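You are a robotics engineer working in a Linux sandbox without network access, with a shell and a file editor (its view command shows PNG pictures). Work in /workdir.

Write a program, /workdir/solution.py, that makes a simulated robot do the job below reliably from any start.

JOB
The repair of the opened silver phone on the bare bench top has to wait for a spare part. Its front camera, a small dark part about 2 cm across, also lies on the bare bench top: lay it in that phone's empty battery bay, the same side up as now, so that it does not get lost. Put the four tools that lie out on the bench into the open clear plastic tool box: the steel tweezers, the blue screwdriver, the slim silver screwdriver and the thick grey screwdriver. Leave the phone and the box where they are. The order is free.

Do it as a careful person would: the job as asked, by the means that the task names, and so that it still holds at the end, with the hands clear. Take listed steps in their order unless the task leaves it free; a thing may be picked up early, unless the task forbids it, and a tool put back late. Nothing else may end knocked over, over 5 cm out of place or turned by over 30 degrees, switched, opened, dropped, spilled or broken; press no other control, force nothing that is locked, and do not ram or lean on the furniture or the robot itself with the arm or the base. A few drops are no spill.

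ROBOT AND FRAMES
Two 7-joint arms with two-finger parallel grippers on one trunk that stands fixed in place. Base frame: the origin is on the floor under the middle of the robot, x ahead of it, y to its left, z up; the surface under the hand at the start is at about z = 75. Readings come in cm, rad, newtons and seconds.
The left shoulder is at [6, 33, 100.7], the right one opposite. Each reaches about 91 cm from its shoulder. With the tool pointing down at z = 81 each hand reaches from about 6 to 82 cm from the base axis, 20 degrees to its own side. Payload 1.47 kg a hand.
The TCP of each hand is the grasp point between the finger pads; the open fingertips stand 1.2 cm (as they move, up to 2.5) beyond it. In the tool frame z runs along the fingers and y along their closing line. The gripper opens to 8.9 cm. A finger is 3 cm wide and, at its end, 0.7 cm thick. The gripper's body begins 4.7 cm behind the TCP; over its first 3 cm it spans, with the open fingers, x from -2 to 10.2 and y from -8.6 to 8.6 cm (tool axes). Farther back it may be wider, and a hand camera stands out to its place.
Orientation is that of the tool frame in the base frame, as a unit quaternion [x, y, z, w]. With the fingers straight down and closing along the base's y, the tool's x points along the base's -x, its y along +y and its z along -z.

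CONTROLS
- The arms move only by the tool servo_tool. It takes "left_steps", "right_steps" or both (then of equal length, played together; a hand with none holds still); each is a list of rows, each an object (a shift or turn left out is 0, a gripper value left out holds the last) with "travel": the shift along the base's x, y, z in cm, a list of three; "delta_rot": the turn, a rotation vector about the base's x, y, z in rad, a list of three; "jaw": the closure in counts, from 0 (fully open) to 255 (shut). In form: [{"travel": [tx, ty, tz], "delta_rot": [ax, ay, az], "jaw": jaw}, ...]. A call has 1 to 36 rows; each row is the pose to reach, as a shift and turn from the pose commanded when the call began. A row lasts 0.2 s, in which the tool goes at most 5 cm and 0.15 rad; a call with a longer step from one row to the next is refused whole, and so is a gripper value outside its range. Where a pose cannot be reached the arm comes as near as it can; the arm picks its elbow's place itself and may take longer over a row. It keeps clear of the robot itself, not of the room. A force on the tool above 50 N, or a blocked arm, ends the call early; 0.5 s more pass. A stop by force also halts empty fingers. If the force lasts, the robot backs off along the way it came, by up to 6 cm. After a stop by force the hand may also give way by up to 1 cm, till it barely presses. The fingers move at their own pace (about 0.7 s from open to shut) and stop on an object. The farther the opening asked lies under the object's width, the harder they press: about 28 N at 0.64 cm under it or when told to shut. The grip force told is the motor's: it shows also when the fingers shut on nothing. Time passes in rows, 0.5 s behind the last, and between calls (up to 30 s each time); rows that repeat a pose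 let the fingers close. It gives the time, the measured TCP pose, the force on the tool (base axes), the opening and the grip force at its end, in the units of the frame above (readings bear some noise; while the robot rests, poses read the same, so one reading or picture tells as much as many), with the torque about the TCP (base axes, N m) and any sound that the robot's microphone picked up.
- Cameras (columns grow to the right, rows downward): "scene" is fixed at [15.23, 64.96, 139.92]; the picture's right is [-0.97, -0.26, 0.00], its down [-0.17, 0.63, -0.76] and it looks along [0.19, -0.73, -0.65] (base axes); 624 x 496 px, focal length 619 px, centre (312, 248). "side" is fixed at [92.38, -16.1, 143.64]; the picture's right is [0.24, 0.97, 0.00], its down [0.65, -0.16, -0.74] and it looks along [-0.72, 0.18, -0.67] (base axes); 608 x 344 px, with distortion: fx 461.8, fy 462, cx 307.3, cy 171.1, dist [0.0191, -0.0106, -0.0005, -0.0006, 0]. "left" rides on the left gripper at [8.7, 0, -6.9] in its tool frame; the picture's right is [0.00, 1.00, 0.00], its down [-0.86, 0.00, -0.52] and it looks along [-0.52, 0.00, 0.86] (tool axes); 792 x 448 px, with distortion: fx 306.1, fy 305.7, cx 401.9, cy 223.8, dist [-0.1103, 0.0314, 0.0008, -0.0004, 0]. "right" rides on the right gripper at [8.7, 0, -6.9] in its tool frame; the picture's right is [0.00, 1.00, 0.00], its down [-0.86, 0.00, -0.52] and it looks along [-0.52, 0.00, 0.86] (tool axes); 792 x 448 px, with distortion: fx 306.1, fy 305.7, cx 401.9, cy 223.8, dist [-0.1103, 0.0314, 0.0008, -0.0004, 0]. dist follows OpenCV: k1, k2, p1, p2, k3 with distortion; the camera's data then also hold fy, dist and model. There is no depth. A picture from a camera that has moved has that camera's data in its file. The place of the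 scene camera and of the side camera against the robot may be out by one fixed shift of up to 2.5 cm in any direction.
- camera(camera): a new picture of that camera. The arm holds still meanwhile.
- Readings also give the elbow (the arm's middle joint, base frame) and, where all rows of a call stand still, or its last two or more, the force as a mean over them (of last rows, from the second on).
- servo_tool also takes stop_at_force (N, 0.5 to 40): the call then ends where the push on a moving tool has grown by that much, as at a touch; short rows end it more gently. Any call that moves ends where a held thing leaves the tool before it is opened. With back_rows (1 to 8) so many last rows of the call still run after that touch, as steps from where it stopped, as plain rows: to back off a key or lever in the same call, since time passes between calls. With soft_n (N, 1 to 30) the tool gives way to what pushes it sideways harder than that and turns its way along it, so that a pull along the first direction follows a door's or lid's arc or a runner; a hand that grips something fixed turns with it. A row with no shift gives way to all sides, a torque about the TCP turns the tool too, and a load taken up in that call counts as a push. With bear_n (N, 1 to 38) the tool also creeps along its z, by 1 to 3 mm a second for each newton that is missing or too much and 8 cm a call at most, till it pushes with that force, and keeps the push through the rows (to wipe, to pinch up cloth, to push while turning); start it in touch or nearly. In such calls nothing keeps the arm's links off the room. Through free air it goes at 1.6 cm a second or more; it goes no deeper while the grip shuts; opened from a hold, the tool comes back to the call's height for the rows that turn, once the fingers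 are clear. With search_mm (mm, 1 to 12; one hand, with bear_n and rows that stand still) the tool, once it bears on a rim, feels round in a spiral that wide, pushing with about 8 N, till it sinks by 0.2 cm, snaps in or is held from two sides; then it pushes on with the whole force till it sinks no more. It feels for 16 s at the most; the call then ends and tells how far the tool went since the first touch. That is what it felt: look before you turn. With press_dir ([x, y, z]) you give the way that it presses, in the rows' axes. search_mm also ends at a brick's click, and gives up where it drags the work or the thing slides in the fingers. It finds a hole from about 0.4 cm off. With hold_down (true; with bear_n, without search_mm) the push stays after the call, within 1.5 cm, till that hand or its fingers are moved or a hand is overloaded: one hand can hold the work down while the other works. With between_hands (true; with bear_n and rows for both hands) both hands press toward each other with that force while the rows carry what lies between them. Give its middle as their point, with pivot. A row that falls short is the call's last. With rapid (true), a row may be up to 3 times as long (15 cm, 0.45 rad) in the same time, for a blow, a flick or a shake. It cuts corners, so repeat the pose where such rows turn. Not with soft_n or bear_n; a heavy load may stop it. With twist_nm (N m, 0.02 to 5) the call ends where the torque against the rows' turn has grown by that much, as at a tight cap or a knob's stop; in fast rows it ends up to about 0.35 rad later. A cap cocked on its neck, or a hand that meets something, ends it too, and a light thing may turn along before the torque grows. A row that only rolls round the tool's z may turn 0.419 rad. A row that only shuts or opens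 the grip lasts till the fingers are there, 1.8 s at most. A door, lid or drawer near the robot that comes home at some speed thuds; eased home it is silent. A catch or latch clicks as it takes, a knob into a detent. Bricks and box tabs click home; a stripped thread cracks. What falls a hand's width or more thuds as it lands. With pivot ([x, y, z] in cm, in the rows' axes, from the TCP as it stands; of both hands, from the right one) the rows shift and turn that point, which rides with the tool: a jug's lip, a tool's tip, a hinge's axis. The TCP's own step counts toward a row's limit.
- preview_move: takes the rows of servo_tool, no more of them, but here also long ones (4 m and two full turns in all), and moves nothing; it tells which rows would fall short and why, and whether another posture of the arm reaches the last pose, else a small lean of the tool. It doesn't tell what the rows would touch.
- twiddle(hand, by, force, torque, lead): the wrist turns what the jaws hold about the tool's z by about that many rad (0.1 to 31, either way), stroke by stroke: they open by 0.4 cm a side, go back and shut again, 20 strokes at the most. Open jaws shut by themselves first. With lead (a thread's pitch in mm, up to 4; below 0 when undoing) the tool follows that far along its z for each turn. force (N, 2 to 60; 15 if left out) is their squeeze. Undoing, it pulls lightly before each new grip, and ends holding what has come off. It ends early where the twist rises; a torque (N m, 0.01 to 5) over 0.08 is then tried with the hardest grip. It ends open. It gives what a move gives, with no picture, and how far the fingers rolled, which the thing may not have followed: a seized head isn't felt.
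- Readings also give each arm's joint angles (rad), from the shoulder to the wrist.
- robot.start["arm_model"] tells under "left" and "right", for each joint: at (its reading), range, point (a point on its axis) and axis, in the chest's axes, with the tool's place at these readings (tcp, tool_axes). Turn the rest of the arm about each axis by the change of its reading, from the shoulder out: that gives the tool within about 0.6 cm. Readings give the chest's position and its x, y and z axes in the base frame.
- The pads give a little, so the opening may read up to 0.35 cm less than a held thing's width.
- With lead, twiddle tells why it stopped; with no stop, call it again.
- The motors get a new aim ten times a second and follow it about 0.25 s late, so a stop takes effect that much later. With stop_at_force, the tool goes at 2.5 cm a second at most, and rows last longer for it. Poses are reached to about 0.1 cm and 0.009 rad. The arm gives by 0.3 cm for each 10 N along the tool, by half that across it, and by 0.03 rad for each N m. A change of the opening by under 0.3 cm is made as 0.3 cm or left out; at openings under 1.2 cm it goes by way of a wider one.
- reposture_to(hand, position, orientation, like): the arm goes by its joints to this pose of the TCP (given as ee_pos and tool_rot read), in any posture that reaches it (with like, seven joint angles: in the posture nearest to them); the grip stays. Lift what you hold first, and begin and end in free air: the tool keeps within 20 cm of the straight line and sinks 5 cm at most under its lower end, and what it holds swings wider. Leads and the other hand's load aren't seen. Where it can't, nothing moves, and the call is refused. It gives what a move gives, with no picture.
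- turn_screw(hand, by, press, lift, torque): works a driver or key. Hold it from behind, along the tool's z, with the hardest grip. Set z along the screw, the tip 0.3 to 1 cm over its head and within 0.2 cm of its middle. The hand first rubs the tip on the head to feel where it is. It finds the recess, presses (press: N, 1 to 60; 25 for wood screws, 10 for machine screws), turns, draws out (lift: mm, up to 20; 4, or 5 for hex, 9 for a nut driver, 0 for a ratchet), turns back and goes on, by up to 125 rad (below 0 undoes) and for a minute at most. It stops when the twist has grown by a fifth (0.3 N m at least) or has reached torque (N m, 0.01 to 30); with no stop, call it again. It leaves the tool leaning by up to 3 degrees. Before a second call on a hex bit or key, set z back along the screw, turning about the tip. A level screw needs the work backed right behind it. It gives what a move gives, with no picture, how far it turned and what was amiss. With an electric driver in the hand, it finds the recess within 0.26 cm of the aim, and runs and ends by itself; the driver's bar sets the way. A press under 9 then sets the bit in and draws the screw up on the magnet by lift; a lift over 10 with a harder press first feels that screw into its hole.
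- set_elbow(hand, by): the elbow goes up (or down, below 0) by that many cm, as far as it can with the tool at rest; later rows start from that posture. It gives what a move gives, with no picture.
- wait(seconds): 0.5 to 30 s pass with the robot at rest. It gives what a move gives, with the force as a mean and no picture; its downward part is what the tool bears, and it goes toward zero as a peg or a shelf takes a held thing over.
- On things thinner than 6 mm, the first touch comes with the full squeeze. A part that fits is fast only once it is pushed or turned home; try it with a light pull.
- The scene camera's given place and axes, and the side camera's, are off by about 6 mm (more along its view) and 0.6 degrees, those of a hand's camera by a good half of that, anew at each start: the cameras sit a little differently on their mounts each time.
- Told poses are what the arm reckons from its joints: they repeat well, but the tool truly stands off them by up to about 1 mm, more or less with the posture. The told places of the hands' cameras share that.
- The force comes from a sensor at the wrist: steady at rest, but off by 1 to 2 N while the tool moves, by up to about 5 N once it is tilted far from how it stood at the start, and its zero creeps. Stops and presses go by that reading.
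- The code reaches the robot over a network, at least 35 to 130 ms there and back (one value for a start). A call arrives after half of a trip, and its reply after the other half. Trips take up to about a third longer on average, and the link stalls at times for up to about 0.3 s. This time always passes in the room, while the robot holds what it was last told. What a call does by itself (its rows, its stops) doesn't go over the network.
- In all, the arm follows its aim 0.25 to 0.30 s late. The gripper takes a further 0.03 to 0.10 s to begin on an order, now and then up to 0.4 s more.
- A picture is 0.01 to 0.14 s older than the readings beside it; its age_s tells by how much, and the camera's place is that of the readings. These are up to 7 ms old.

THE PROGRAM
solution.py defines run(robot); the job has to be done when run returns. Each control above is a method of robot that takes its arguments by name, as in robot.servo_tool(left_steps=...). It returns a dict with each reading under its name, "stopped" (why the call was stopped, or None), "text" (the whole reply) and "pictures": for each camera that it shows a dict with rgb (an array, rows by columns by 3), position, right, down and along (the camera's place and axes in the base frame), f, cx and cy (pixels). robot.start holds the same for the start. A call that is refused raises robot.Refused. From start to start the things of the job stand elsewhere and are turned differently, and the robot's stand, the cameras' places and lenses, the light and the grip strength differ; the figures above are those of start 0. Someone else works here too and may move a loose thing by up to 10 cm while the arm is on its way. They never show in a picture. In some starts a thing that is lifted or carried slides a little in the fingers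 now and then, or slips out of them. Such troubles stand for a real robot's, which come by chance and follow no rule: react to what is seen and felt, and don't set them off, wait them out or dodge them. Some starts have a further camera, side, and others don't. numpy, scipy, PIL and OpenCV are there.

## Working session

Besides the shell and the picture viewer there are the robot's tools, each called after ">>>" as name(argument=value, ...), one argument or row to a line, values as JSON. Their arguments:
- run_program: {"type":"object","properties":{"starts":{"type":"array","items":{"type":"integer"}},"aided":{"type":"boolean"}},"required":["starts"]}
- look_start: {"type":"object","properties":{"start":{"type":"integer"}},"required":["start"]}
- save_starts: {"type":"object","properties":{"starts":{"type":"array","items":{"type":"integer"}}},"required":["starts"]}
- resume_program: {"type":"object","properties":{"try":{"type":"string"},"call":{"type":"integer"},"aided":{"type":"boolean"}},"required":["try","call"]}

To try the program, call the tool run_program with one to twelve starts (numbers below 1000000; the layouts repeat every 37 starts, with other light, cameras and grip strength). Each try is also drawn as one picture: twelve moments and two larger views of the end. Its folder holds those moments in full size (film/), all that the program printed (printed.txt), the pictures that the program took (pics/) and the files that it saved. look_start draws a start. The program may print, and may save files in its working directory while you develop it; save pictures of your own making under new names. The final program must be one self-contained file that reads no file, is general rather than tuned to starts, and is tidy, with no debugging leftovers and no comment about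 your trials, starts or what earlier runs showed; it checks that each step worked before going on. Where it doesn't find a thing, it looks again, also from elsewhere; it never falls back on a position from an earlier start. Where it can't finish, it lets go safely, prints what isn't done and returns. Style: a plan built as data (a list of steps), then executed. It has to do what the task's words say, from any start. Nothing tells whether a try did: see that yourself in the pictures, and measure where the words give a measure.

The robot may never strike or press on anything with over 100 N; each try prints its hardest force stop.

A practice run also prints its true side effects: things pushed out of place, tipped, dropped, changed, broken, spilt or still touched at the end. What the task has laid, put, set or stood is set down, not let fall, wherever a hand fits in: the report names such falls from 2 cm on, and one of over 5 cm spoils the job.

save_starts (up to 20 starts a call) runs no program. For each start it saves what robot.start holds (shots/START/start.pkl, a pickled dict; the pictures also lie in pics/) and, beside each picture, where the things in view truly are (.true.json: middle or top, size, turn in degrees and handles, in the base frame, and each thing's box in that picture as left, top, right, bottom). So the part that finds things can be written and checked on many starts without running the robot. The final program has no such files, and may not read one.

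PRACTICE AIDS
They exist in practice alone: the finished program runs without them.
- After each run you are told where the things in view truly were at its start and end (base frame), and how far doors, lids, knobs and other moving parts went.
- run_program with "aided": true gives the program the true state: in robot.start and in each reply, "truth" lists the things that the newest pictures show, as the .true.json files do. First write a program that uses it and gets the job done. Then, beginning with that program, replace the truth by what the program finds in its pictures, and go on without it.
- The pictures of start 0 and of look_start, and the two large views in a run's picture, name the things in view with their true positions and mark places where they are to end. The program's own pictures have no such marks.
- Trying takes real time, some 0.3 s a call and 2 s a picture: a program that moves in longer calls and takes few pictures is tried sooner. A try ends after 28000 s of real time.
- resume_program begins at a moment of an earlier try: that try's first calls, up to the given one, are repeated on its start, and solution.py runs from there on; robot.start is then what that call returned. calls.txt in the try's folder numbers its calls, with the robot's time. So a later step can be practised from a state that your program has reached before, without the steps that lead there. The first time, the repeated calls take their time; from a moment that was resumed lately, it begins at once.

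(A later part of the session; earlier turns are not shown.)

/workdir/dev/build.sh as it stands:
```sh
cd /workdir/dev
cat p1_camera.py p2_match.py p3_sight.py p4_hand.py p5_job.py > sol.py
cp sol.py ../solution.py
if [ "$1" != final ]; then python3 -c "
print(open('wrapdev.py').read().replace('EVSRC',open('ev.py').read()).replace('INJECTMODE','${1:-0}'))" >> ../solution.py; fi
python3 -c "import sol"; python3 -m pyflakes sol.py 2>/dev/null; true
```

>>> run_program(
  starts=[370015,246,370001,202,229,248,370016,191,154,120],
  aided=true,
)

```text
start 370015: the program ran to its end; ended at 265 s after 109 calls; force stops 0; side effects: none; picture: runs/027_start370015/film.png
truly, at the start (base frame, cm): front camera middle [37.8, 9.7, 75.2], turned -13.0 degrees; silver housing battery bay top [41.6, 18.9, 75.1], turned -90.0 degrees; curved tweezers middle [48.3, -10.6, 75.1], turned 49.0 degrees; clear tool box top [35.5, -39.0, 75.2], turned -148.0 degrees; five-point screwdriver middle [36.2, -15.0, 75.6], turned -90.0 degrees; cross screwdriver middle [36.8, -10.0, 75.7], turned -91.0 degrees; three-point screwdriver middle [36.8, -20.0, 75.8], turned -90.0 degrees; fan rotor middle [54.7, 25.9, 115.6], turned to -0.2 degrees (shut 0.0, open 360.0); tilting fan head middle [54.7, 28.9, 115.7], turned to -0.0 degrees (shut 0.0, open 30.0); flat screwdriver swivel middle [40.1, -32.3, 75.9], turned to 0.0 degrees (shut 0.0, open 360.0); flat screwdriver middle [35.4, -34.9, 75.9], turned 119.0 degrees; brass-capped screwdriver swivel middle [40.7, -34.3, 75.8], turned to -0.2 degrees (shut 0.0, open 360.0); three-point screwdriver swivel middle [31.2, -20.0, 75.9], turned to -0.0 degrees (shut 0.0, open 360.0); brass-capped screwdriver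 middle [35.2, -36.7, 75.7], turned 113.0 degrees; cotton wad middle [41.1, -37.7, 75.9]; ring magnet middle [37.1, -39.2, 75.7], turned -149.0 degrees
truly, at the end (base frame, cm): front camera middle [40.2, 18.6, 75.3], turned -1.0 degrees; silver housing battery bay top [41.6, 18.9, 75.1], turned -90.0 degrees; curved tweezers middle [36.1, -41.1, 76.3], turned 32.0 degrees; clear tool box top [35.5, -39.2, 75.2], turned -147.0 degrees; five-point screwdriver middle [34.0, -36.8, 76.6], turned -66.0 degrees; cross screwdriver middle [36.4, -41.9, 76.8], turned -58.0 degrees; three-point screwdriver middle [35.3, -39.4, 77.0], turned -56.0 degrees; cotton wad middle [41.1, -37.8, 75.8]; brass-capped screwdriver swivel middle [40.6, -34.3, 75.8], turned to -1.1 degrees (shut 0.0, open 360.0); flat screwdriver swivel middle [40.1, -32.4, 75.9], turned to -0.1 degrees (shut 0.0, open 360.0); flat screwdriver middle [35.4, -35.0, 75.9], turned 119.0 degrees; tweezer arm middle [35.2, -41.3, 76.7], turned to 3.2 degrees (shut 0.0, open 3.0); brass-capped screwdriver middle [35.1, -36.9, 75.7], turned 116.0 degrees; ring magnet middle [37.1, -39.4, 75.7], turned -148.0 degrees; tool box middle [35.4, -39.1, 76.2], turned -147.0 degrees; three-point screwdriver swivel middle [30.6, -42.5, 76.9], turned to 5.6 degrees (shut 0.0, open 360.0)
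truly, parts that move: fan rotor turns from 0 (shut) to 360 (open) degrees: -0.2 at the start, -0.2 to -0.2 on the way, -0.2 at the end; tilting fan head turns from 0 (shut) to 30 (open) degrees: -0 at the start, -0 to -0 on the way, -0 at the end; flat screwdriver swivel turns from 0 (shut) to 360 (open) degrees: 0 at the start, -0.1 to 0 on the way, -0.1 at the end; brass-capped screwdriver swivel turns from 0 (shut) to 360 (open) degrees: -0.2 at the start, -1.1 to 1.9 on the way, -1.1 at the end; three-point screwdriver swivel turns from 0 (shut) to 360 (open) degrees: -0 at the start, -0 to 5.6 on the way, 5.6 at the end; fan dial turns from 0 (shut) to 120 (open) degrees: 0 at the start, 0 to 0 on the way, 0 at the end; tool box lid turns from 0 (shut) to 188 (open) degrees: 188 at the start, 188 to 188 on the way, 188 at the end; tweezer arm turns from 0 (shut) to 3 (open) degrees: 3.2 at the start, -0 to 3.2 on the way, 3.2 at the end
0 lines []

start 246: the program ran to its end; ended at 269 s after 117 calls; force stops 0; side effects: none; picture: runs/027_start246/film.png
truly, at the start (base frame, cm): front camera middle [34.7, 10.5, 75.2], turned 67.0 degrees; silver housing battery bay top [41.6, 18.9, 75.1], turned -90.0 degrees; curved tweezers middle [45.4, -5.1, 75.1], turned -6.0 degrees; clear tool box top [41.6, -37.7, 75.2], turned 154.0 degrees; five-point screwdriver middle [36.2, -15.0, 75.6], turned -90.0 degrees; cross screwdriver middle [36.8, -10.0, 75.7], turned -91.0 degrees; three-point screwdriver middle [36.8, -20.0, 75.8], turned -90.0 degrees; fan rotor middle [54.7, 25.9, 115.6], turned to -0.2 degrees (shut 0.0, open 360.0); tilting fan head middle [54.7, 28.9, 115.7], turned to -0.0 degrees (shut 0.0, open 30.0);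 flat screwdriver middle [45.1, -35.5, 75.9], turned 60.0 degrees; brass-capped screwdriver middle [43.4, -36.2, 75.7], turned 55.0 degrees; tool box middle [41.6, -37.6, 76.2], turned 154.0 degrees; flat screwdriver swivel middle [49.7, -38.2, 75.9], turned to 0.0 degrees (shut 0.0, open 360.0); ring magnet middle [42.2, -39.2, 75.7], turned 153.0 degrees; brass-capped screwdriver swivel middle [48.3, -39.7, 75.8], turned to -0.2 degrees (shut 0.0, open 360.0); cotton wad middle [45.6, -41.9, 75.9]
truly, at the end (base frame, cm): front camera middle [40.4, 19.2, 75.3], turned 89.0 degrees; silver housing battery bay top [41.6, 18.9, 75.1], turned -90.0 degrees; curved tweezers middle [40.2, -38.8, 76.3], turned -28.0 degrees; clear tool box top [41.6, -37.6, 75.2], turned 154.0 degrees; five-point screwdriver middle [43.2, -35.0, 76.3], turned -123.0 degrees; cross screwdriver middle [39.6, -39.7, 76.8], turned -115.0 degrees; three-point screwdriver middle [41.1, -37.1, 77.0], turned -116.0 degrees; tweezer arm middle [39.5, -38.1, 76.7], turned to 3.2 degrees (shut 0.0, open 3.0); three-point screwdriver swivel middle [36.1, -34.7, 76.9], turned to -0.1 degrees (shut 0.0, open 360.0); brass-capped screwdriver middle [43.3, -36.2, 75.7], turned 56.0 degrees; tool box middle [41.6, -37.5, 76.2], turned 154.0 degrees; cross screwdriver swivel middle [34.5, -37.3, 76.9], turned to -16.2 degrees (shut 0.0, open 360.0); flat screwdriver middle [45.3, -35.1, 75.9], turned 56.0 degrees; ring magnet middle [42.2, -39.1, 75.7], turned 153.0 degrees; five-point screwdriver swivel middle [37.7, -31.5, 76.1], turned to 64.2 degrees (shut 0.0, open 360.0); cotton wad middle [45.7, -41.8, 75.8]
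truly, parts that move: fan rotor turns from 0 (shut) to 360 (open) degrees: -0.2 at the start, -0.2 to -0.2 on the way, -0.2 at the end; tilting fan head turns from 0 (shut) to 30 (open) degrees: -0 at the start, -0 to -0 on the way, -0 at the end; flat screwdriver swivel turns from 0 (shut) to 360 (open) degrees: 0 at the start, 0 to 0 on the way, -0 at the end; brass-capped screwdriver swivel turns from 0 (shut) to 360 (open) degrees: -0.2 at the start, -0.2 to 0.8 on the way, -0.2 at the end; fan dial turns from 0 (shut) to 120 (open) degrees: 0 at the start, 0 to 0 on the way, 0 at the end; tool box lid turns from 0 (shut) to 188 (open) degrees: 188 at the start, 188 to 188 on the way, 188 at the end; tweezer arm turns from 0 (shut) to 3 (open) degrees: 3.2 at the start, 0 to 3.2 on the way, 3.2 at the end; cross screwdriver swivel turns from 0 (shut) to 360 (open) degrees: 0.1 at the start, -19.5 to 0.1 on the way, -16.2 at the end
2 lines []

start 370001: the program ran to its end; ended at 262 s after 109 calls; force stops 0; side effects: none; picture: runs/027_start370001/film.png
truly, at the start (base frame, cm): front camera middle [41.0, 14.0, 75.2], turned -90.0 degrees; silver housing battery bay top [46.6, 23.9, 75.1], turned -90.0 degrees; curved tweezers middle [41.9, 0.5, 75.1], turned -24.0 degrees; clear tool box top [36.2, -34.6, 75.2], turned -101.0 degrees; five-point screwdriver middle [41.2, -10.0, 75.6], turned -90.0 degrees; cross screwdriver middle [41.8, -5.0, 75.7], turned -91.0 degrees; three-point screwdriver middle [41.8, -15.0, 75.8], turned -90.0 degrees; fan rotor middle [59.7, 30.9, 115.6], turned to -0.2 degrees (shut 0.0, open 360.0); fan dial middle [56.6, 38.1, 95.1], turned to 0.0 degrees (shut 0.0, open 120.0); speaker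 module middle [42.0, 21.0, 75.3], turned -90.0 degrees; logic board middle [47.9, 22.1, 75.3], turned -90.0 degrees; tilting fan head middle [59.7, 33.9, 115.7], turned to -0.0 degrees (shut 0.0, open 30.0); opened phone middle [47.0, 23.0, 75.3], turned -90.0 degrees; rear camera middle [53.1, 20.9, 75.3], turned -90.0 degrees; tweezer arm middle [41.1, 1.1, 75.5], turned to 3.2 degrees (shut 0.0, open 3.0); three-point screwdriver swivel middle [36.2, -15.0, 75.9], turned to -0.0 degrees (shut 0.0, open 360.0)
truly, at the end (base frame, cm): front camera middle [44.7, 23.6, 75.3], turned -91.0 degrees; silver housing battery bay top [46.6, 23.9, 75.1], turned -90.0 degrees; curved tweezers middle [37.8, -35.6, 76.3], turned 76.0 degrees; clear tool box top [36.5, -34.8, 75.2], turned -100.0 degrees; five-point screwdriver middle [33.7, -34.4, 76.5], turned -18.0 degrees; cross screwdriver middle [39.1, -36.1, 76.8], turned -8.0 degrees; three-point screwdriver middle [36.1, -35.5, 77.0], turned -15.0 degrees; tweezer arm middle [37.3, -36.5, 76.7], turned to 3.2 degrees (shut 0.0, open 3.0); cross screwdriver swivel middle [38.3, -41.7, 76.9], turned to -35.9 degrees (shut 0.0, open 360.0); tool box lid middle [46.6, -36.5, 76.1], turned to 188.0 degrees (shut 0.0, open 188.0); three-point screwdriver swivel middle [34.6, -40.8, 76.9], turned to 35.6 degrees (shut 0.0, open 360.0); ring magnet middle [37.7, -33.8, 75.7], turned -101.0 degrees; tool box middle [36.3, -34.8, 76.2], turned -100.0 degrees; cotton wad middle [39.3, -29.7, 75.8]; brass-capped screwdriver middle [34.6, -33.5, 75.7], turned 164.0 degrees; rubber press block middle [35.8, -41.8, 75.6], turned -100.0 degrees
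truly, parts that move: fan rotor turns from 0 (shut) to 360 (open) degrees: -0.2 at the start, -0.2 to -0.2 on the way, -0.2 at the end; fan dial turns from 0 (shut) to 120 (open) degrees: 0 at the start, 0 to 0 on the way, 0 at the end; tilting fan head turns from 0 (shut) to 30 (open) degrees: -0 at the start, -0 to -0 on the way, -0 at the end; tweezer arm turns from 0 (shut) to 3 (open) degrees: 3.2 at the start, 0 to 3.2 on the way, 3.2 at the end; three-point screwdriver swivel turns from 0 (shut) to 360 (open) degrees: -0 at the start, -0 to 35.6 on the way, 35.6 at the end; five-point screwdriver swivel turns from 0 (shut) to 360 (open) degrees: 0.1 at the start, -0.5 to 83 on the way, 83 at the end; cross screwdriver swivel turns from 0 (shut) to 360 (open) degrees: 0.1 at the start, -35.9 to 0.2 on the way, -35.9 at the end; flat screwdriver swivel turns from 0 (shut) to 360 (open) degrees: 0 at the start, -2.1 to 0.1 on the way, 0.1 at the end
0 lines []

start 202: the program ran to its end; ended at 302 s after 126 calls; force stops 0; side effects: none; picture: runs/027_start202/film.png
truly, at the start (base frame, cm): front camera middle [51.0, 19.0, 75.2], turned -90.0 degrees; silver housing battery bay top [56.6, 28.9, 75.1], turned -90.0 degrees; curved tweezers middle [44.6, 10.8, 75.1], turned -86.0 degrees; clear tool box top [49.4, -25.3, 75.2], turned -71.0 degrees; five-point screwdriver middle [51.2, -5.0, 75.6], turned -90.0 degrees; cross screwdriver middle [51.8, 0.0, 75.7], turned -91.0 degrees; three-point screwdriver middle [51.8, -10.0, 75.8], turned -90.0 degrees; speaker module middle [52.0, 26.0, 75.3], turned -90.0 degrees; tweezer arm middle [44.8, 11.8, 75.5], turned to 3.2 degrees (shut 0.0, open 3.0); flat screwdriver swivel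 middle [44.0, -19.2, 75.9], turned to 0.0 degrees (shut 0.0, open 360.0); logic board middle [57.9, 27.1, 75.3], turned -90.0 degrees; brass-capped screwdriver swivel middle [46.0, -19.1, 75.8], turned to -0.2 degrees (shut 0.0, open 360.0); opened phone middle [57.0, 28.0, 75.3], turned -90.0 degrees; flat screwdriver middle [45.4, -24.4, 75.9], turned -165.0 degrees; cotton wad middle [49.5, -19.5, 75.9]; brass-capped screwdriver middle [47.1, -25.1, 75.7], turned -170.0 degrees
truly, at the end (base frame, cm): front camera middle [54.5, 28.7, 75.3], turned -91.0 degrees; silver housing battery bay top [56.6, 28.9, 75.1], turned -90.0 degrees; curved tweezers middle [51.5, -25.7, 76.3], turned 107.0 degrees; clear tool box top [49.8, -25.3, 75.2], turned -69.0 degrees; five-point screwdriver middle [47.2, -26.4, 76.6], turned 11.0 degrees; cross screwdriver middle [52.9, -25.2, 76.8], turned 23.0 degrees; three-point screwdriver middle [49.9, -26.1, 77.0], turned 16.0 degrees; five-point screwdriver swivel middle [48.5, -32.8, 76.1], turned to 59.0 degrees (shut 0.0, open 360.0); three-point screwdriver swivel middle [51.5, -31.5, 76.9], turned to 24.6 degrees (shut 0.0, open 360.0); tweezer arm middle [51.5, -26.7, 76.7], turned to 3.2 degrees (shut 0.0, open 3.0); rubber press block middle [52.8, -31.8, 75.6], turned -69.0 degrees; cross screwdriver swivel middle [55.2, -30.4, 76.9], turned to -35.8 degrees (shut 0.0, open 360.0); flat screwdriver middle [45.7, -24.5, 75.9], turned -164.0 degrees; brass-capped screwdriver middle [47.5, -25.2, 75.7], turned -168.0 degrees; tool box middle [49.7, -25.4, 76.2], turned -69.0 degrees; ring magnet middle [50.3, -23.8, 75.7], turned -70.0 degrees
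truly, parts that move: tweezer arm turns from 0 (shut) to 3 (open) degrees: 3.2 at the start, -0 to 3.2 on the way, 3.2 at the end; flat screwdriver swivel turns from 0 (shut) to 360 (open) degrees: 0 at the start, -2.2 to 0 on the way, -0 at the end; brass-capped screwdriver swivel turns from 0 (shut) to 360 (open) degrees: -0.2 at the start, -0.3 to 0.8 on the way, -0.3 at the end; three-point screwdriver swivel turns from 0 (shut) to 360 (open) degrees: -0 at the start, -3 to 24.6 on the way, 24.6 at the end; five-point screwdriver swivel turns from 0 (shut) to 360 (open) degrees: 0.1 at the start, 0.1 to 59 on the way, 59 at the end; tool box lid turns from 0 (shut) to 188 (open) degrees: 188 at the start, 188 to 188 on the way, 188 at the end; cross screwdriver swivel turns from 0 (shut) to 360 (open) degrees: 0.1 at the start, -35.8 to 4.3 on the way, -35.8 at the end; fan dial turns from 0 (shut) to 120 (open) degrees: 0 at the start, 0 to 0 on the way, 0 at the end
0 lines []

start 229: the program ran to its end; ended at 270 s after 109 calls; force stops 0; side effects: none; picture: runs/027_start229/film.png
truly, at the start (base frame, cm): front camera middle [41.0, 19.0, 75.2], turned -90.0 degrees; silver housing battery bay top [46.6, 28.9, 75.1], turned -90.0 degrees; curved tweezers middle [51.6, 13.3, 75.1], turned -125.0 degrees; clear tool box top [51.0, -29.0, 75.2], turned 105.0 degrees; five-point screwdriver middle [41.2, -5.0, 75.6], turned -90.0 degrees; cross screwdriver middle [41.8, 0.0, 75.7], turned -91.0 degrees; three-point screwdriver middle [41.8, -10.0, 75.8], turned -90.0 degrees; three-point screwdriver swivel middle [36.3, -10.0, 75.9], turned to -0.0 degrees (shut 0.0, open 360.0); rubber press block middle [48.7, -22.3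, 75.6], turned 105.0 degrees; fan rotor middle [59.7, 35.9, 115.6], turned to -0.2 degrees (shut 0.0, open 360.0); five-point screwdriver swivel middle [34.7, -5.0, 75.9], turned to 0.1 degrees (shut 0.0, open 360.0); tilting fan head middle [59.7, 38.9, 115.7], turned to -0.0 degrees (shut 0.0, open 30.0); cross screwdriver swivel middle [36.1, 0.1, 75.8], turned to 0.1 degrees (shut 0.0, open 360.0); tool box middle [51.1, -29.0, 76.2], turned 105.0 degrees; tool box lid middle [41.1, -31.6, 76.2], turned to 188.0 degrees (shut 0.0, open 188.0); ring magnet middle [50.3, -30.4, 75.7], turned 104.0 degrees
truly, at the end (base frame, cm): front camera middle [44.5, 28.7, 75.3], turned -91.0 degrees; silver housing battery bay top [46.6, 28.9, 75.1], turned -90.0 degrees; curved tweezers middle [49.0, -28.9, 76.3], turned -76.0 degrees; clear tool box top [50.7, -29.0, 75.2], turned 106.0 degrees; five-point screwdriver middle [53.5, -28.6, 76.6], turned -173.0 degrees; cross screwdriver middle [47.9, -29.2, 76.8], turned -162.0 degrees; three-point screwdriver middle [50.8, -28.6, 77.0], turned -163.0 degrees; tool box lid middle [40.9, -31.8, 76.1], turned to 188.0 degrees (shut 0.0, open 188.0); cotton wad middle [50.4, -34.8, 75.8]; tweezer arm middle [49.1, -27.9, 76.7], turned to 3.2 degrees (shut 0.0, open 3.0); ring magnet middle [50.1, -30.4, 75.7], turned 105.0 degrees; cross screwdriver swivel middle [46.1, -23.8, 76.9], turned to -35.9 degrees (shut 0.0, open 360.0); tool box middle [50.8, -29.0, 76.2], turned 106.0 degrees; brass-capped screwdriver swivel middle [53.9, -35.3, 75.8], turned to -0.4 degrees (shut 0.0, open 360.0); brass-capped screwdriver middle [53.0, -29.3, 75.7], turned 8.0 degrees; three-point screwdriver swivel middle [49.2, -23.3, 76.9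], turned to -0.1 degrees (shut 0.0, open 360.0)
truly, parts that move: three-point screwdriver swivel turns from 0 (shut) to 360 (open) degrees: -0 at the start, -0.2 to -0 on the way, -0.1 at the end; fan rotor turns from 0 (shut) to 360 (open) degrees: -0.2 at the start, -0.2 to -0.2 on the way, -0.2 at the end; five-point screwdriver swivel turns from 0 (shut) to 360 (open) degrees: 0.1 at the start, -0.3 to 73.4 on the way, 73.1 at the end; tilting fan head turns from 0 (shut) to 30 (open) degrees: -0 at the start, -0 to -0 on the way, -0 at the end; cross screwdriver swivel turns from 0 (shut) to 360 (open) degrees: 0.1 at the start, -35.9 to 0.1 on the way, -35.9 at the end; tool box lid turns from 0 (shut) to 188 (open) degrees: 188 at the start, 188 to 188 on the way, 188 at the end; fan dial turns from 0 (shut) to 120 (open) degrees: 0 at the start, 0 to 0 on the way, 0 at the end; brass-capped screwdriver swivel turns from 0 (shut) to 360 (open) degrees: -0.1 at the start, -0.4 to 1.1 on the way, -0.4 at the end
0 lines []

start 248: the program ran to its end; ended at 369 s after 160 calls; force stops 0; side effects: none; picture: runs/027_start248/film.png
truly, at the start (base frame, cm): front camera middle [34.2, 13.3, 75.2], turned 154.0 degrees; silver housing battery bay top [41.6, 23.9, 75.1], turned -90.0 degrees; curved tweezers middle [45.1, 14.5, 75.1], turned 3.0 degrees; clear tool box top [32.3, -29.0, 75.2], turned 1.0 degrees; five-point screwdriver middle [36.2, -10.0, 75.6], turned -90.0 degrees; cross screwdriver middle [36.8, -5.0, 75.7], turned -91.0 degrees; three-point screwdriver middle [37.2, -14.9, 76.6], turned -91.0 degrees; fan rotor middle [54.7, 31.0, 115.6], turned to -0.2 degrees (shut 0.0, open 360.0); tilting fan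 head middle [54.7, 33.9, 115.7], turned to -0.0 degrees (shut 0.0, open 30.0); rubber press block middle [39.3, -28.3, 75.6], turned 1.0 degrees; fan dial middle [51.6, 38.1, 95.1], turned to 0.0 degrees (shut 0.0, open 120.0); tool box middle [32.3, -29.1, 76.2], turned 1.0 degrees; ring magnet middle [31.1, -28.0, 75.7], turned 0.0 degrees; speaker module middle [36.9, 21.0, 75.3], turned -90.0 degrees; brass-capped screwdriver middle [31.4, -31.1, 75.7], turned -98.0 degrees; tweezer arm middle [44.1, 14.8, 75.5], turned to 3.2 degrees (shut 0.0, open 3.0)
truly, at the end (base frame, cm): front camera middle [39.8, 24.2, 75.3], turned 179.0 degrees; silver housing battery bay top [41.6, 23.9, 75.1], turned -90.0 degrees; curved tweezers middle [32.4, -27.4, 76.3], turned 178.0 degrees; clear tool box top [32.4, -29.1, 75.2], turned 1.0 degrees; five-point screwdriver middle [32.4, -31.9, 76.5], turned 83.0 degrees; cross screwdriver middle [33.5, -26.5, 76.8], turned 91.0 degrees; three-point screwdriver middle [33.3, -29.7, 77.0], turned 90.0 degrees; three-point screwdriver swivel middle [38.9, -29.7, 77.0], turned to 22.5 degrees (shut 0.0, open 360.0); five-point screwdriver swivel middle [38.9, -32.7, 76.1], turned to 77.5 degrees (shut 0.0, open 360.0); cross screwdriver swivel middle [39.2, -26.4, 76.9], turned to 0.1 degrees (shut 0.0, open 360.0); rubber press block middle [39.4, -28.4, 75.6], turned 1.0 degrees; tweezer arm middle [33.3, -27.7, 76.7], turned to 3.2 degrees (shut 0.0, open 3.0); tool box middle [32.4, -29.2, 76.2], turned 1.0 degrees; brass-capped screwdriver middle [31.5, -31.2, 75.7], turned -96.0 degrees; flat screwdriver middle [30.3, -32.8, 75.9], turned -93.0 degrees; ring magnet middle [31.2, -28.1, 75.7], turned 0.0 degrees
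truly, parts that move: fan rotor turns from 0 (shut) to 360 (open) degrees: -0.2 at the start, -0.2 to -0.2 on the way, -0.2 at the end; tilting fan head turns from 0 (shut) to 30 (open) degrees: -0 at the start, -0 to -0 on the way, -0 at the end; fan dial turns from 0 (shut) to 120 (open) degrees: 0 at the start, 0 to 0 on the way, 0 at the end; tweezer arm turns from 0 (shut) to 3 (open) degrees: 3.2 at the start, -0 to 3.2 on the way, 3.2 at the end; flat screwdriver swivel turns from 0 (shut) to 360 (open) degrees: 0 at the start, -0.1 to 1.3 on the way, -0 at the end; brass-capped screwdriver swivel turns from 0 (shut) to 360 (open) degrees: -0.1 at the start, -1.7 to 2 on the way, -0.3 at the end; cross screwdriver swivel turns from 0 (shut) to 360 (open) degrees: 0.1 at the start, 0 to 1.7 on the way, 0.1 at the end; five-point screwdriver swivel turns from 0 (shut) to 360 (open) degrees: 0.1 at the start, 0.1 to 90.6 on the way, 77.5 at the end
2 lines []

start 370016: the program ran to its end; ended at 273 s after 112 calls; force stops 0; side effects: none; picture: runs/027_start370016/film.png
truly, at the start (base frame, cm): front camera middle [35.9, 17.5, 75.2], turned -35.0 degrees; silver housing battery bay top [41.6, 28.9, 75.1], turned -90.0 degrees; curved tweezers middle [31.1, 6.3, 75.1], turned 152.0 degrees; clear tool box top [38.0, -30.9, 75.2], turned -33.0 degrees; five-point screwdriver middle [36.2, -5.0, 75.6], turned -90.0 degrees; cross screwdriver middle [36.8, 0.0, 75.7], turned -91.0 degrees; three-point screwdriver middle [36.8, -10.0, 75.8], turned -90.0 degrees; fan rotor middle [54.7, 35.9, 115.6], turned to -0.2 degrees (shut 0.0, open 360.0); tool box lid middle [43.6, -22.3, 76.2], turned to 188.0 degrees (shut 0.0,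 open 188.0); tilting fan head middle [54.7, 38.9, 115.7], turned to -0.0 degrees (shut 0.0, open 30.0); cotton wad middle [34.5, -26.3, 75.9]; ring magnet middle [37.6, -29.4, 75.7], turned -34.0 degrees; tweezer arm middle [31.8, 5.7, 75.5], turned to 3.2 degrees (shut 0.0, open 3.0); tool box middle [37.9, -31.0, 76.2], turned -33.0 degrees; three-point screwdriver swivel middle [31.3, -10.0, 75.9], turned to -0.0 degrees (shut 0.0, open 360.0); brass-capped screwdriver swivel middle [31.5, -28.1, 75.8], turned to -0.1 degrees (shut 0.0, open 360.0)
truly, at the end (base frame, cm): front camera middle [40.2, 28.7, 75.3], turned -1.0 degrees; silver housing battery bay top [41.6, 28.9, 75.1], turned -90.0 degrees; curved tweezers middle [39.6, -29.3, 76.3], turned 148.0 degrees; clear tool box top [38.0, -30.9, 75.2], turned -33.0 degrees; five-point screwdriver middle [36.3, -33.5, 76.6], turned 48.0 degrees; cross screwdriver middle [40.4, -28.8, 76.8], turned 57.0 degrees; three-point screwdriver middle [38.9, -31.4, 77.0], turned 57.0 degrees; three-point screwdriver swivel middle [43.5, -34.5, 76.9], turned to -0.2 degrees (shut 0.0, open 360.0); cross screwdriver swivel middle [45.3, -31.9, 76.9], turned to 1.7 degrees (shut 0.0, open 360.0); five-point screwdriver swivel middle [41.3, -37.7, 76.1], turned to 56.6 degrees (shut 0.0, open 360.0); tweezer arm middle [40.3, -30.0, 76.7], turned to 3.2 degrees (shut 0.0, open 3.0); rubber press block middle [44.2, -34.3, 75.6], turned -33.0 degrees; tool box middle [37.9, -31.0, 76.2], turned -33.0 degrees; ring magnet middle [37.6, -29.4, 75.7], turned -34.0 degrees; brass-capped screwdriver middle [36.0, -32.3, 75.7], turned -134.0 degrees; flat screwdriver middle [34.1, -33.0, 75.9], turned -130.0 degrees
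truly, parts that move: fan rotor turns from 0 (shut) to 360 (open) degrees: -0.2 at the start, -0.2 to -0.2 on the way, -0.2 at the end; tool box lid turns from 0 (shut) to 188 (open) degrees: 188 at the start, 188 to 188 on the way, 188 at the end; tilting fan head turns from 0 (shut) to 30 (open) degrees: -0 at the start, -0 to -0 on the way, -0 at the end; tweezer arm turns from 0 (shut) to 3 (open) degrees: 3.2 at the start, -0 to 3.2 on the way, 3.2 at the end; three-point screwdriver swivel turns from 0 (shut) to 360 (open) degrees: -0 at the start, -0.3 to -0 on the way, -0.2 at the end; brass-capped screwdriver swivel turns from 0 (shut) to 360 (open) degrees: -0.1 at the start, -0.1 to 0.8 on the way, -0.1 at the end; fan dial turns from 0 (shut) to 120 (open) degrees: 0 at the start, 0 to 0 on the way, 0 at the end; flat screwdriver swivel turns from 0 (shut) to 360 (open) degrees: 0 at the start, 0 to 0 on the way, -0 at the end
0 lines []

start 191: the program ran to its end; ended at 252 s after 109 calls; force stops 0; side effects: none; picture: runs/027_start191/film.png
truly, at the start (base frame, cm): front camera middle [40.6, 16.1, 75.2], turned 79.0 degrees; silver housing battery bay top [46.6, 23.9, 75.1], turned -90.0 degrees; curved tweezers middle [39.6, 1.2, 75.1], turned -9.0 degrees; clear tool box top [37.6, -34.1, 75.2], turned -110.0 degrees; five-point screwdriver middle [41.2, -10.0, 75.6], turned -90.0 degrees; cross screwdriver middle [41.8, -5.0, 75.7], turned -91.0 degrees; three-point screwdriver middle [41.8, -15.0, 75.8], turned -90.0 degrees; cotton wad middle [41.3, -29.6, 75.9]; brass-capped screwdriver swivel middle [38.8, -27.2, 75.8], turned to -0.2 degrees (shut 0.0, open 360.0); flat screwdriver swivel middle [37.2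, -26.0, 75.9], turned to 0.0 degrees (shut 0.0, open 360.0); flat screwdriver middle [35.0, -30.9, 75.9], turned 156.0 degrees; three-point screwdriver swivel middle [36.2, -15.0, 75.9], turned to -0.0 degrees (shut 0.0, open 360.0); ring magnet middle [39.0, -33.3, 75.7], turned -111.0 degrees; brass-capped screwdriver middle [35.9, -32.5, 75.7], turned 151.0 degrees; tool box lid middle [47.2, -37.6, 76.2], turned to 188.0 degrees (shut 0.0, open 188.0); tool box middle [37.5, -34.1, 76.2], turned -110.0 degrees
truly, at the end (base frame, cm): front camera middle [45.3, 24.2, 75.3], turned 89.0 degrees; silver housing battery bay top [46.6, 23.9, 75.1], turned -90.0 degrees; curved tweezers middle [38.9, -35.4, 76.3], turned 68.0 degrees; clear tool box top [37.7, -34.2, 75.2], turned -109.0 degrees; five-point screwdriver middle [34.8, -33.4, 76.6], turned -26.0 degrees; cross screwdriver middle [39.8, -36.0, 76.8], turned -19.0 degrees; three-point screwdriver middle [37.2, -34.9, 77.0], turned -19.0 degrees; tweezer arm middle [38.3, -36.2, 76.7], turned to 3.2 degrees (shut 0.0, open 3.0); cross screwdriver swivel middle [37.8, -41.3, 76.9], turned to -15.3 degrees (shut 0.0, open 360.0); three-point screwdriver swivel middle [35.4, -40.2, 76.9], turned to -0.8 degrees (shut 0.0, open 360.0); tool box lid middle [47.4, -37.6, 76.1], turned to 188.0 degrees (shut 0.0, open 188.0); ring magnet middle [39.1, -33.4, 75.7], turned -110.0 degrees; tool box middle [37.6, -34.2, 76.2], turned -109.0 degrees; cotton wad middle [41.3, -29.7, 75.8]; brass-capped screwdriver middle [35.9, -32.6, 75.7], turned 151.0 degrees; rubber press block middle [35.9, -41.1, 75.6], turned -109.0 degrees
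truly, parts that move: brass-capped screwdriver swivel turns from 0 (shut) to 360 (open) degrees: -0.2 at the start, -0.5 to 1 on the way, -0.5 at the end; flat screwdriver swivel turns from 0 (shut) to 360 (open) degrees: 0 at the start, -0.7 to 0 on the way, -0 at the end; three-point screwdriver swivel turns from 0 (shut) to 360 (open) degrees: -0 at the start, -0.8 to 1.5 on the way, -0.8 at the end; tool box lid turns from 0 (shut) to 188 (open) degrees: 188 at the start, 188 to 188 on the way, 188 at the end; tweezer arm turns from 0 (shut) to 3 (open) degrees: 3.2 at the start, -0 to 3.2 on the way, 3.2 at the end; cross screwdriver swivel turns from 0 (shut) to 360 (open) degrees: 0.1 at the start, -15.3 to 0.2 on the way, -15.3 at the end; five-point screwdriver swivel turns from 0 (shut) to 360 (open) degrees: 0.1 at the start, 0.1 to 75 on the way, 74.9 at the end; fan dial turns from 0 (shut) to 120 (open) degrees: 0 at the start, 0 to 0 on the way, 0 at the end
0 lines []

start 154: the program ran to its end; ended at 258 s after 109 calls; force stops 0; side effects: none; picture: runs/027_start154/film.png
truly, at the start (base frame, cm): front camera middle [40.6, 16.1, 75.2], turned 79.0 degrees; silver housing battery bay top [46.6, 23.9, 75.1], turned -90.0 degrees; curved tweezers middle [39.6, 1.2, 75.1], turned -9.0 degrees; clear tool box top [37.6, -34.1, 75.2], turned -110.0 degrees; five-point screwdriver middle [41.2, -10.0, 75.6], turned -90.0 degrees; cross screwdriver middle [41.8, -5.0, 75.7], turned -91.0 degrees; three-point screwdriver middle [41.8, -15.0, 75.8], turned -90.0 degrees; tool box lid middle [47.2, -37.6, 76.2], turned to 188.0 degrees (shut 0.0, open 188.0); cotton wad middle [41.3, -29.6, 75.9]; brass-capped screwdriver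 swivel middle [38.8, -27.2, 75.8], turned to -0.2 degrees (shut 0.0, open 360.0); ring magnet middle [39.0, -33.3, 75.7], turned -111.0 degrees; flat screwdriver swivel middle [37.2, -26.0, 75.9], turned to 0.0 degrees (shut 0.0, open 360.0); tool box middle [37.5, -34.1, 76.2], turned -110.0 degrees; fan rotor middle [59.7, 30.9, 115.6], turned to -0.2 degrees (shut 0.0, open 360.0); brass-capped screwdriver middle [35.9, -32.5, 75.7], turned 151.0 degrees; flat screwdriver middle [35.0, -30.9, 75.9], turned 156.0 degrees
truly, at the end (base frame, cm): front camera middle [45.4, 24.2, 75.3], turned 89.0 degrees; silver housing battery bay top [46.6, 23.9, 75.1], turned -90.0 degrees; curved tweezers middle [39.1, -35.6, 76.3], turned 70.0 degrees; clear tool box top [37.7, -34.2, 75.2], turned -109.0 degrees; five-point screwdriver middle [35.1, -33.3, 76.6], turned -28.0 degrees; cross screwdriver middle [40.0, -36.1, 76.8], turned -20.0 degrees; three-point screwdriver middle [37.3, -35.0, 77.0], turned -19.0 degrees; tweezer arm middle [38.5, -36.4, 76.7], turned to 3.2 degrees (shut 0.0, open 3.0); cross screwdriver swivel middle [38.1, -41.5, 76.9], turned to -3.4 degrees (shut 0.0, open 360.0); three-point screwdriver swivel middle [35.4, -40.2, 76.9], turned to -0.4 degrees (shut 0.0, open 360.0); tool box lid middle [47.4, -37.6, 76.1], turned to 188.0 degrees (shut 0.0, open 188.0); ring magnet middle [39.1, -33.4, 75.7], turned -110.0 degrees; tool box middle [37.6, -34.2, 76.2], turned -109.0 degrees; cotton wad middle [41.3, -29.7, 75.8]; brass-capped screwdriver middle [36.0, -32.7, 75.7], turned 153.0 degrees; rubber press block middle [35.9, -41.1, 75.6], turned -109.0 degrees
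truly, parts that move: tool box lid turns from 0 (shut) to 188 (open) degrees: 188 at the start, 188 to 188 on the way, 188 at the end; brass-capped screwdriver swivel turns from 0 (shut) to 360 (open) degrees: -0.2 at the start, -0.5 to 0.7 on the way, -0.4 at the end; flat screwdriver swivel turns from 0 (shut) to 360 (open) degrees: 0 at the start, -0.1 to 0.1 on the way, -0.1 at the end; fan rotor turns from 0 (shut) to 360 (open) degrees: -0.2 at the start, -0.2 to -0.2 on the way, -0.2 at the end; fan dial turns from 0 (shut) to 120 (open) degrees: 0 at the start, 0 to 0 on the way, 0 at the end; tweezer arm turns from 0 (shut) to 3 (open) degrees: 3.2 at the start, -0 to 3.2 on the way, 3.2 at the end; cross screwdriver swivel turns from 0 (shut) to 360 (open) degrees: 0.1 at the start, -8.8 to 0.1 on the way, -3.4 at the end; five-point screwdriver swivel turns from 0 (shut) to 360 (open) degrees: 0.1 at the start, -0 to 72.7 on the way, 72.7 at the end
0 lines []

start 120: the program ran to its end; ended at 291 s after 110 calls; force stops 0; side effects: none; picture: runs/027_start120/film.png
truly, at the start (base frame, cm): front camera middle [38.3, 10.4, 75.2], turned -42.0 degrees; silver housing battery bay top [41.6, 18.9, 75.1], turned -90.0 degrees; curved tweezers middle [47.4, 6.2, 75.1], turned 67.0 degrees; clear tool box top [40.5, -39.7, 75.2], turned 79.0 degrees; five-point screwdriver middle [36.2, -15.0, 75.6], turned -90.0 degrees; cross screwdriver middle [36.8, -10.0, 75.7], turned -91.0 degrees; three-point screwdriver middle [36.8, -20.0, 75.8], turned -90.0 degrees; fan rotor middle [54.7, 25.9, 115.6], turned to -0.2 degrees (shut 0.0, open 360.0); tweezer arm middle [46.8, 5.4, 75.5], turned to 3.2 degrees (shut 0.0, open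 3.0); fan dial middle [51.6, 33.1, 95.1], turned to 0.0 degrees (shut 0.0, open 120.0); rear camera middle [48.1, 15.9, 75.3], turned -90.0 degrees; tilting fan head middle [54.7, 28.9, 115.7], turned to -0.0 degrees (shut 0.0, open 30.0); logic board middle [42.9, 17.1, 75.3], turned -90.0 degrees; opened phone middle [42.0, 18.0, 75.3], turned -90.0 degrees; speaker module middle [37.0, 16.0, 75.3], turned -90.0 degrees; speaker module middle [64.9, 5.6, 80.0], turned -85.0 degrees
truly, at the end (base frame, cm): front camera middle [40.2, 18.6, 75.3], turned -1.0 degrees; silver housing battery bay top [41.6, 18.9, 75.1], turned -90.0 degrees; curved tweezers middle [38.6, -38.7, 76.3], turned -102.0 degrees; clear tool box top [40.3, -39.6, 75.2], turned 80.0 degrees; five-point screwdriver middle [43.2, -39.9, 75.8], turned 172.0 degrees; cross screwdriver middle [37.6, -38.3, 76.8], turned 170.0 degrees; three-point screwdriver middle [40.3, -38.9, 77.0], turned 170.0 degrees; three-point screwdriver swivel middle [41.3, -33.4, 76.9], turned to 4.5 degrees (shut 0.0, open 360.0); tweezer arm middle [39.1, -37.9, 76.7], turned to 3.2 degrees (shut 0.0, open 3.0); cross screwdriver swivel middle [38.6, -32.7, 76.9], turned to -0.1 degrees (shut 0.0, open 360.0); five-point screwdriver swivel middle [45.0, -33.7, 76.1], turned to 6.5 degrees (shut 0.0, open 360.0); rubber press block middle [40.9, -32.5, 75.6], turned 81.0 degrees; tool box middle [40.4, -39.6, 76.2], turned 80.0 degrees; ring magnet middle [39.1, -40.6, 75.7], turned 80.0 degrees; brass-capped screwdriver middle [41.8, -40.7, 75.7], turned -10.0 degrees; flat screwdriver middle [43.7, -42.4, 75.9], turned -17.0 degrees
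truly, parts that move: fan rotor turns from 0 (shut) to 360 (open) degrees: -0.2 at the start, -0.2 to -0.2 on the way, -0.2 at the end; tweezer arm turns from 0 (shut) to 3 (open) degrees: 3.2 at the start, -0 to 3.2 on the way, 3.2 at the end; fan dial turns from 0 (shut) to 120 (open) degrees: 0 at the start, 0 to 0 on the way, 0 at the end; tilting fan head turns from 0 (shut) to 30 (open) degrees: -0 at the start, -0 to -0 on the way, -0 at the end; three-point screwdriver swivel turns from 0 (shut) to 360 (open) degrees: -0 at the start, -0 to 4.5 on the way, 4.5 at the end; five-point screwdriver swivel turns from 0 (shut) to 360 (open) degrees: 0.1 at the start, -27.8 to 6.5 on the way, 6.5 at the end; cross screwdriver swivel turns from 0 (shut) to 360 (open) degrees: 0.1 at the start, -1.1 to 0.1 on the way, -0.1 at the end; tool box lid turns from 0 (shut) to 188 (open) degrees: 188 at the start, 188 to 188 on the way, 188 at the end
0 lines []
```

```bash
cd /workdir && bash dev/build.sh final && wc -l solution.py && tail -30 solution.py && python -m pyflakes solution.py; grep -n "open(\|pickle\|truth\|imwrite\|np.save" solution.py
```

```text
1138 solution.py
    def attempt(self, step):
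        for _ in range(ATTEMPTS):
            if not self.guarded(self.where, step.thing):
                break
            set_down = self.guarded(self.lay, step)
            out_of_sight = step.thing not in self.known and step.holder in self.inspections
            if out_of_sight and self.guarded(self.confirm, step, set_down):
                return True
        return False

    def do(self, plan):
        things = [step.thing for step in plan]
        pictures = self.robot.start["pictures"]
        self.hands["right"].view_of(pictures["right"])
        self.take_stock(self.hands["left"].view_of(pictures["left"]), [PHONE, FRONT_CAMERA])
        self.guarded(self.survey, [BOX, PHONE] + things, LOOKOUTS[:2])
        undone = [step for step in plan if not self.attempt(step)]

        self.guarded(self.survey, things, LOOKOUTS[1::-1])
        left_out = [thing for thing, pose in self.known.items() if pose.score > thing.least_score + 0.1]
        undone = [step for step in plan if step in undone or step.thing in left_out]
        for step in undone:
            if not self.attempt(step):
                print(f"Not done: {step.thing.name} into the {step.holder.name}.")
        for hand in self.hands.values():
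            self.guarded(self.park, hand)


def run(robot):
    Job(robot).do(PLAN)
python3.13: No module named pyflakes
```

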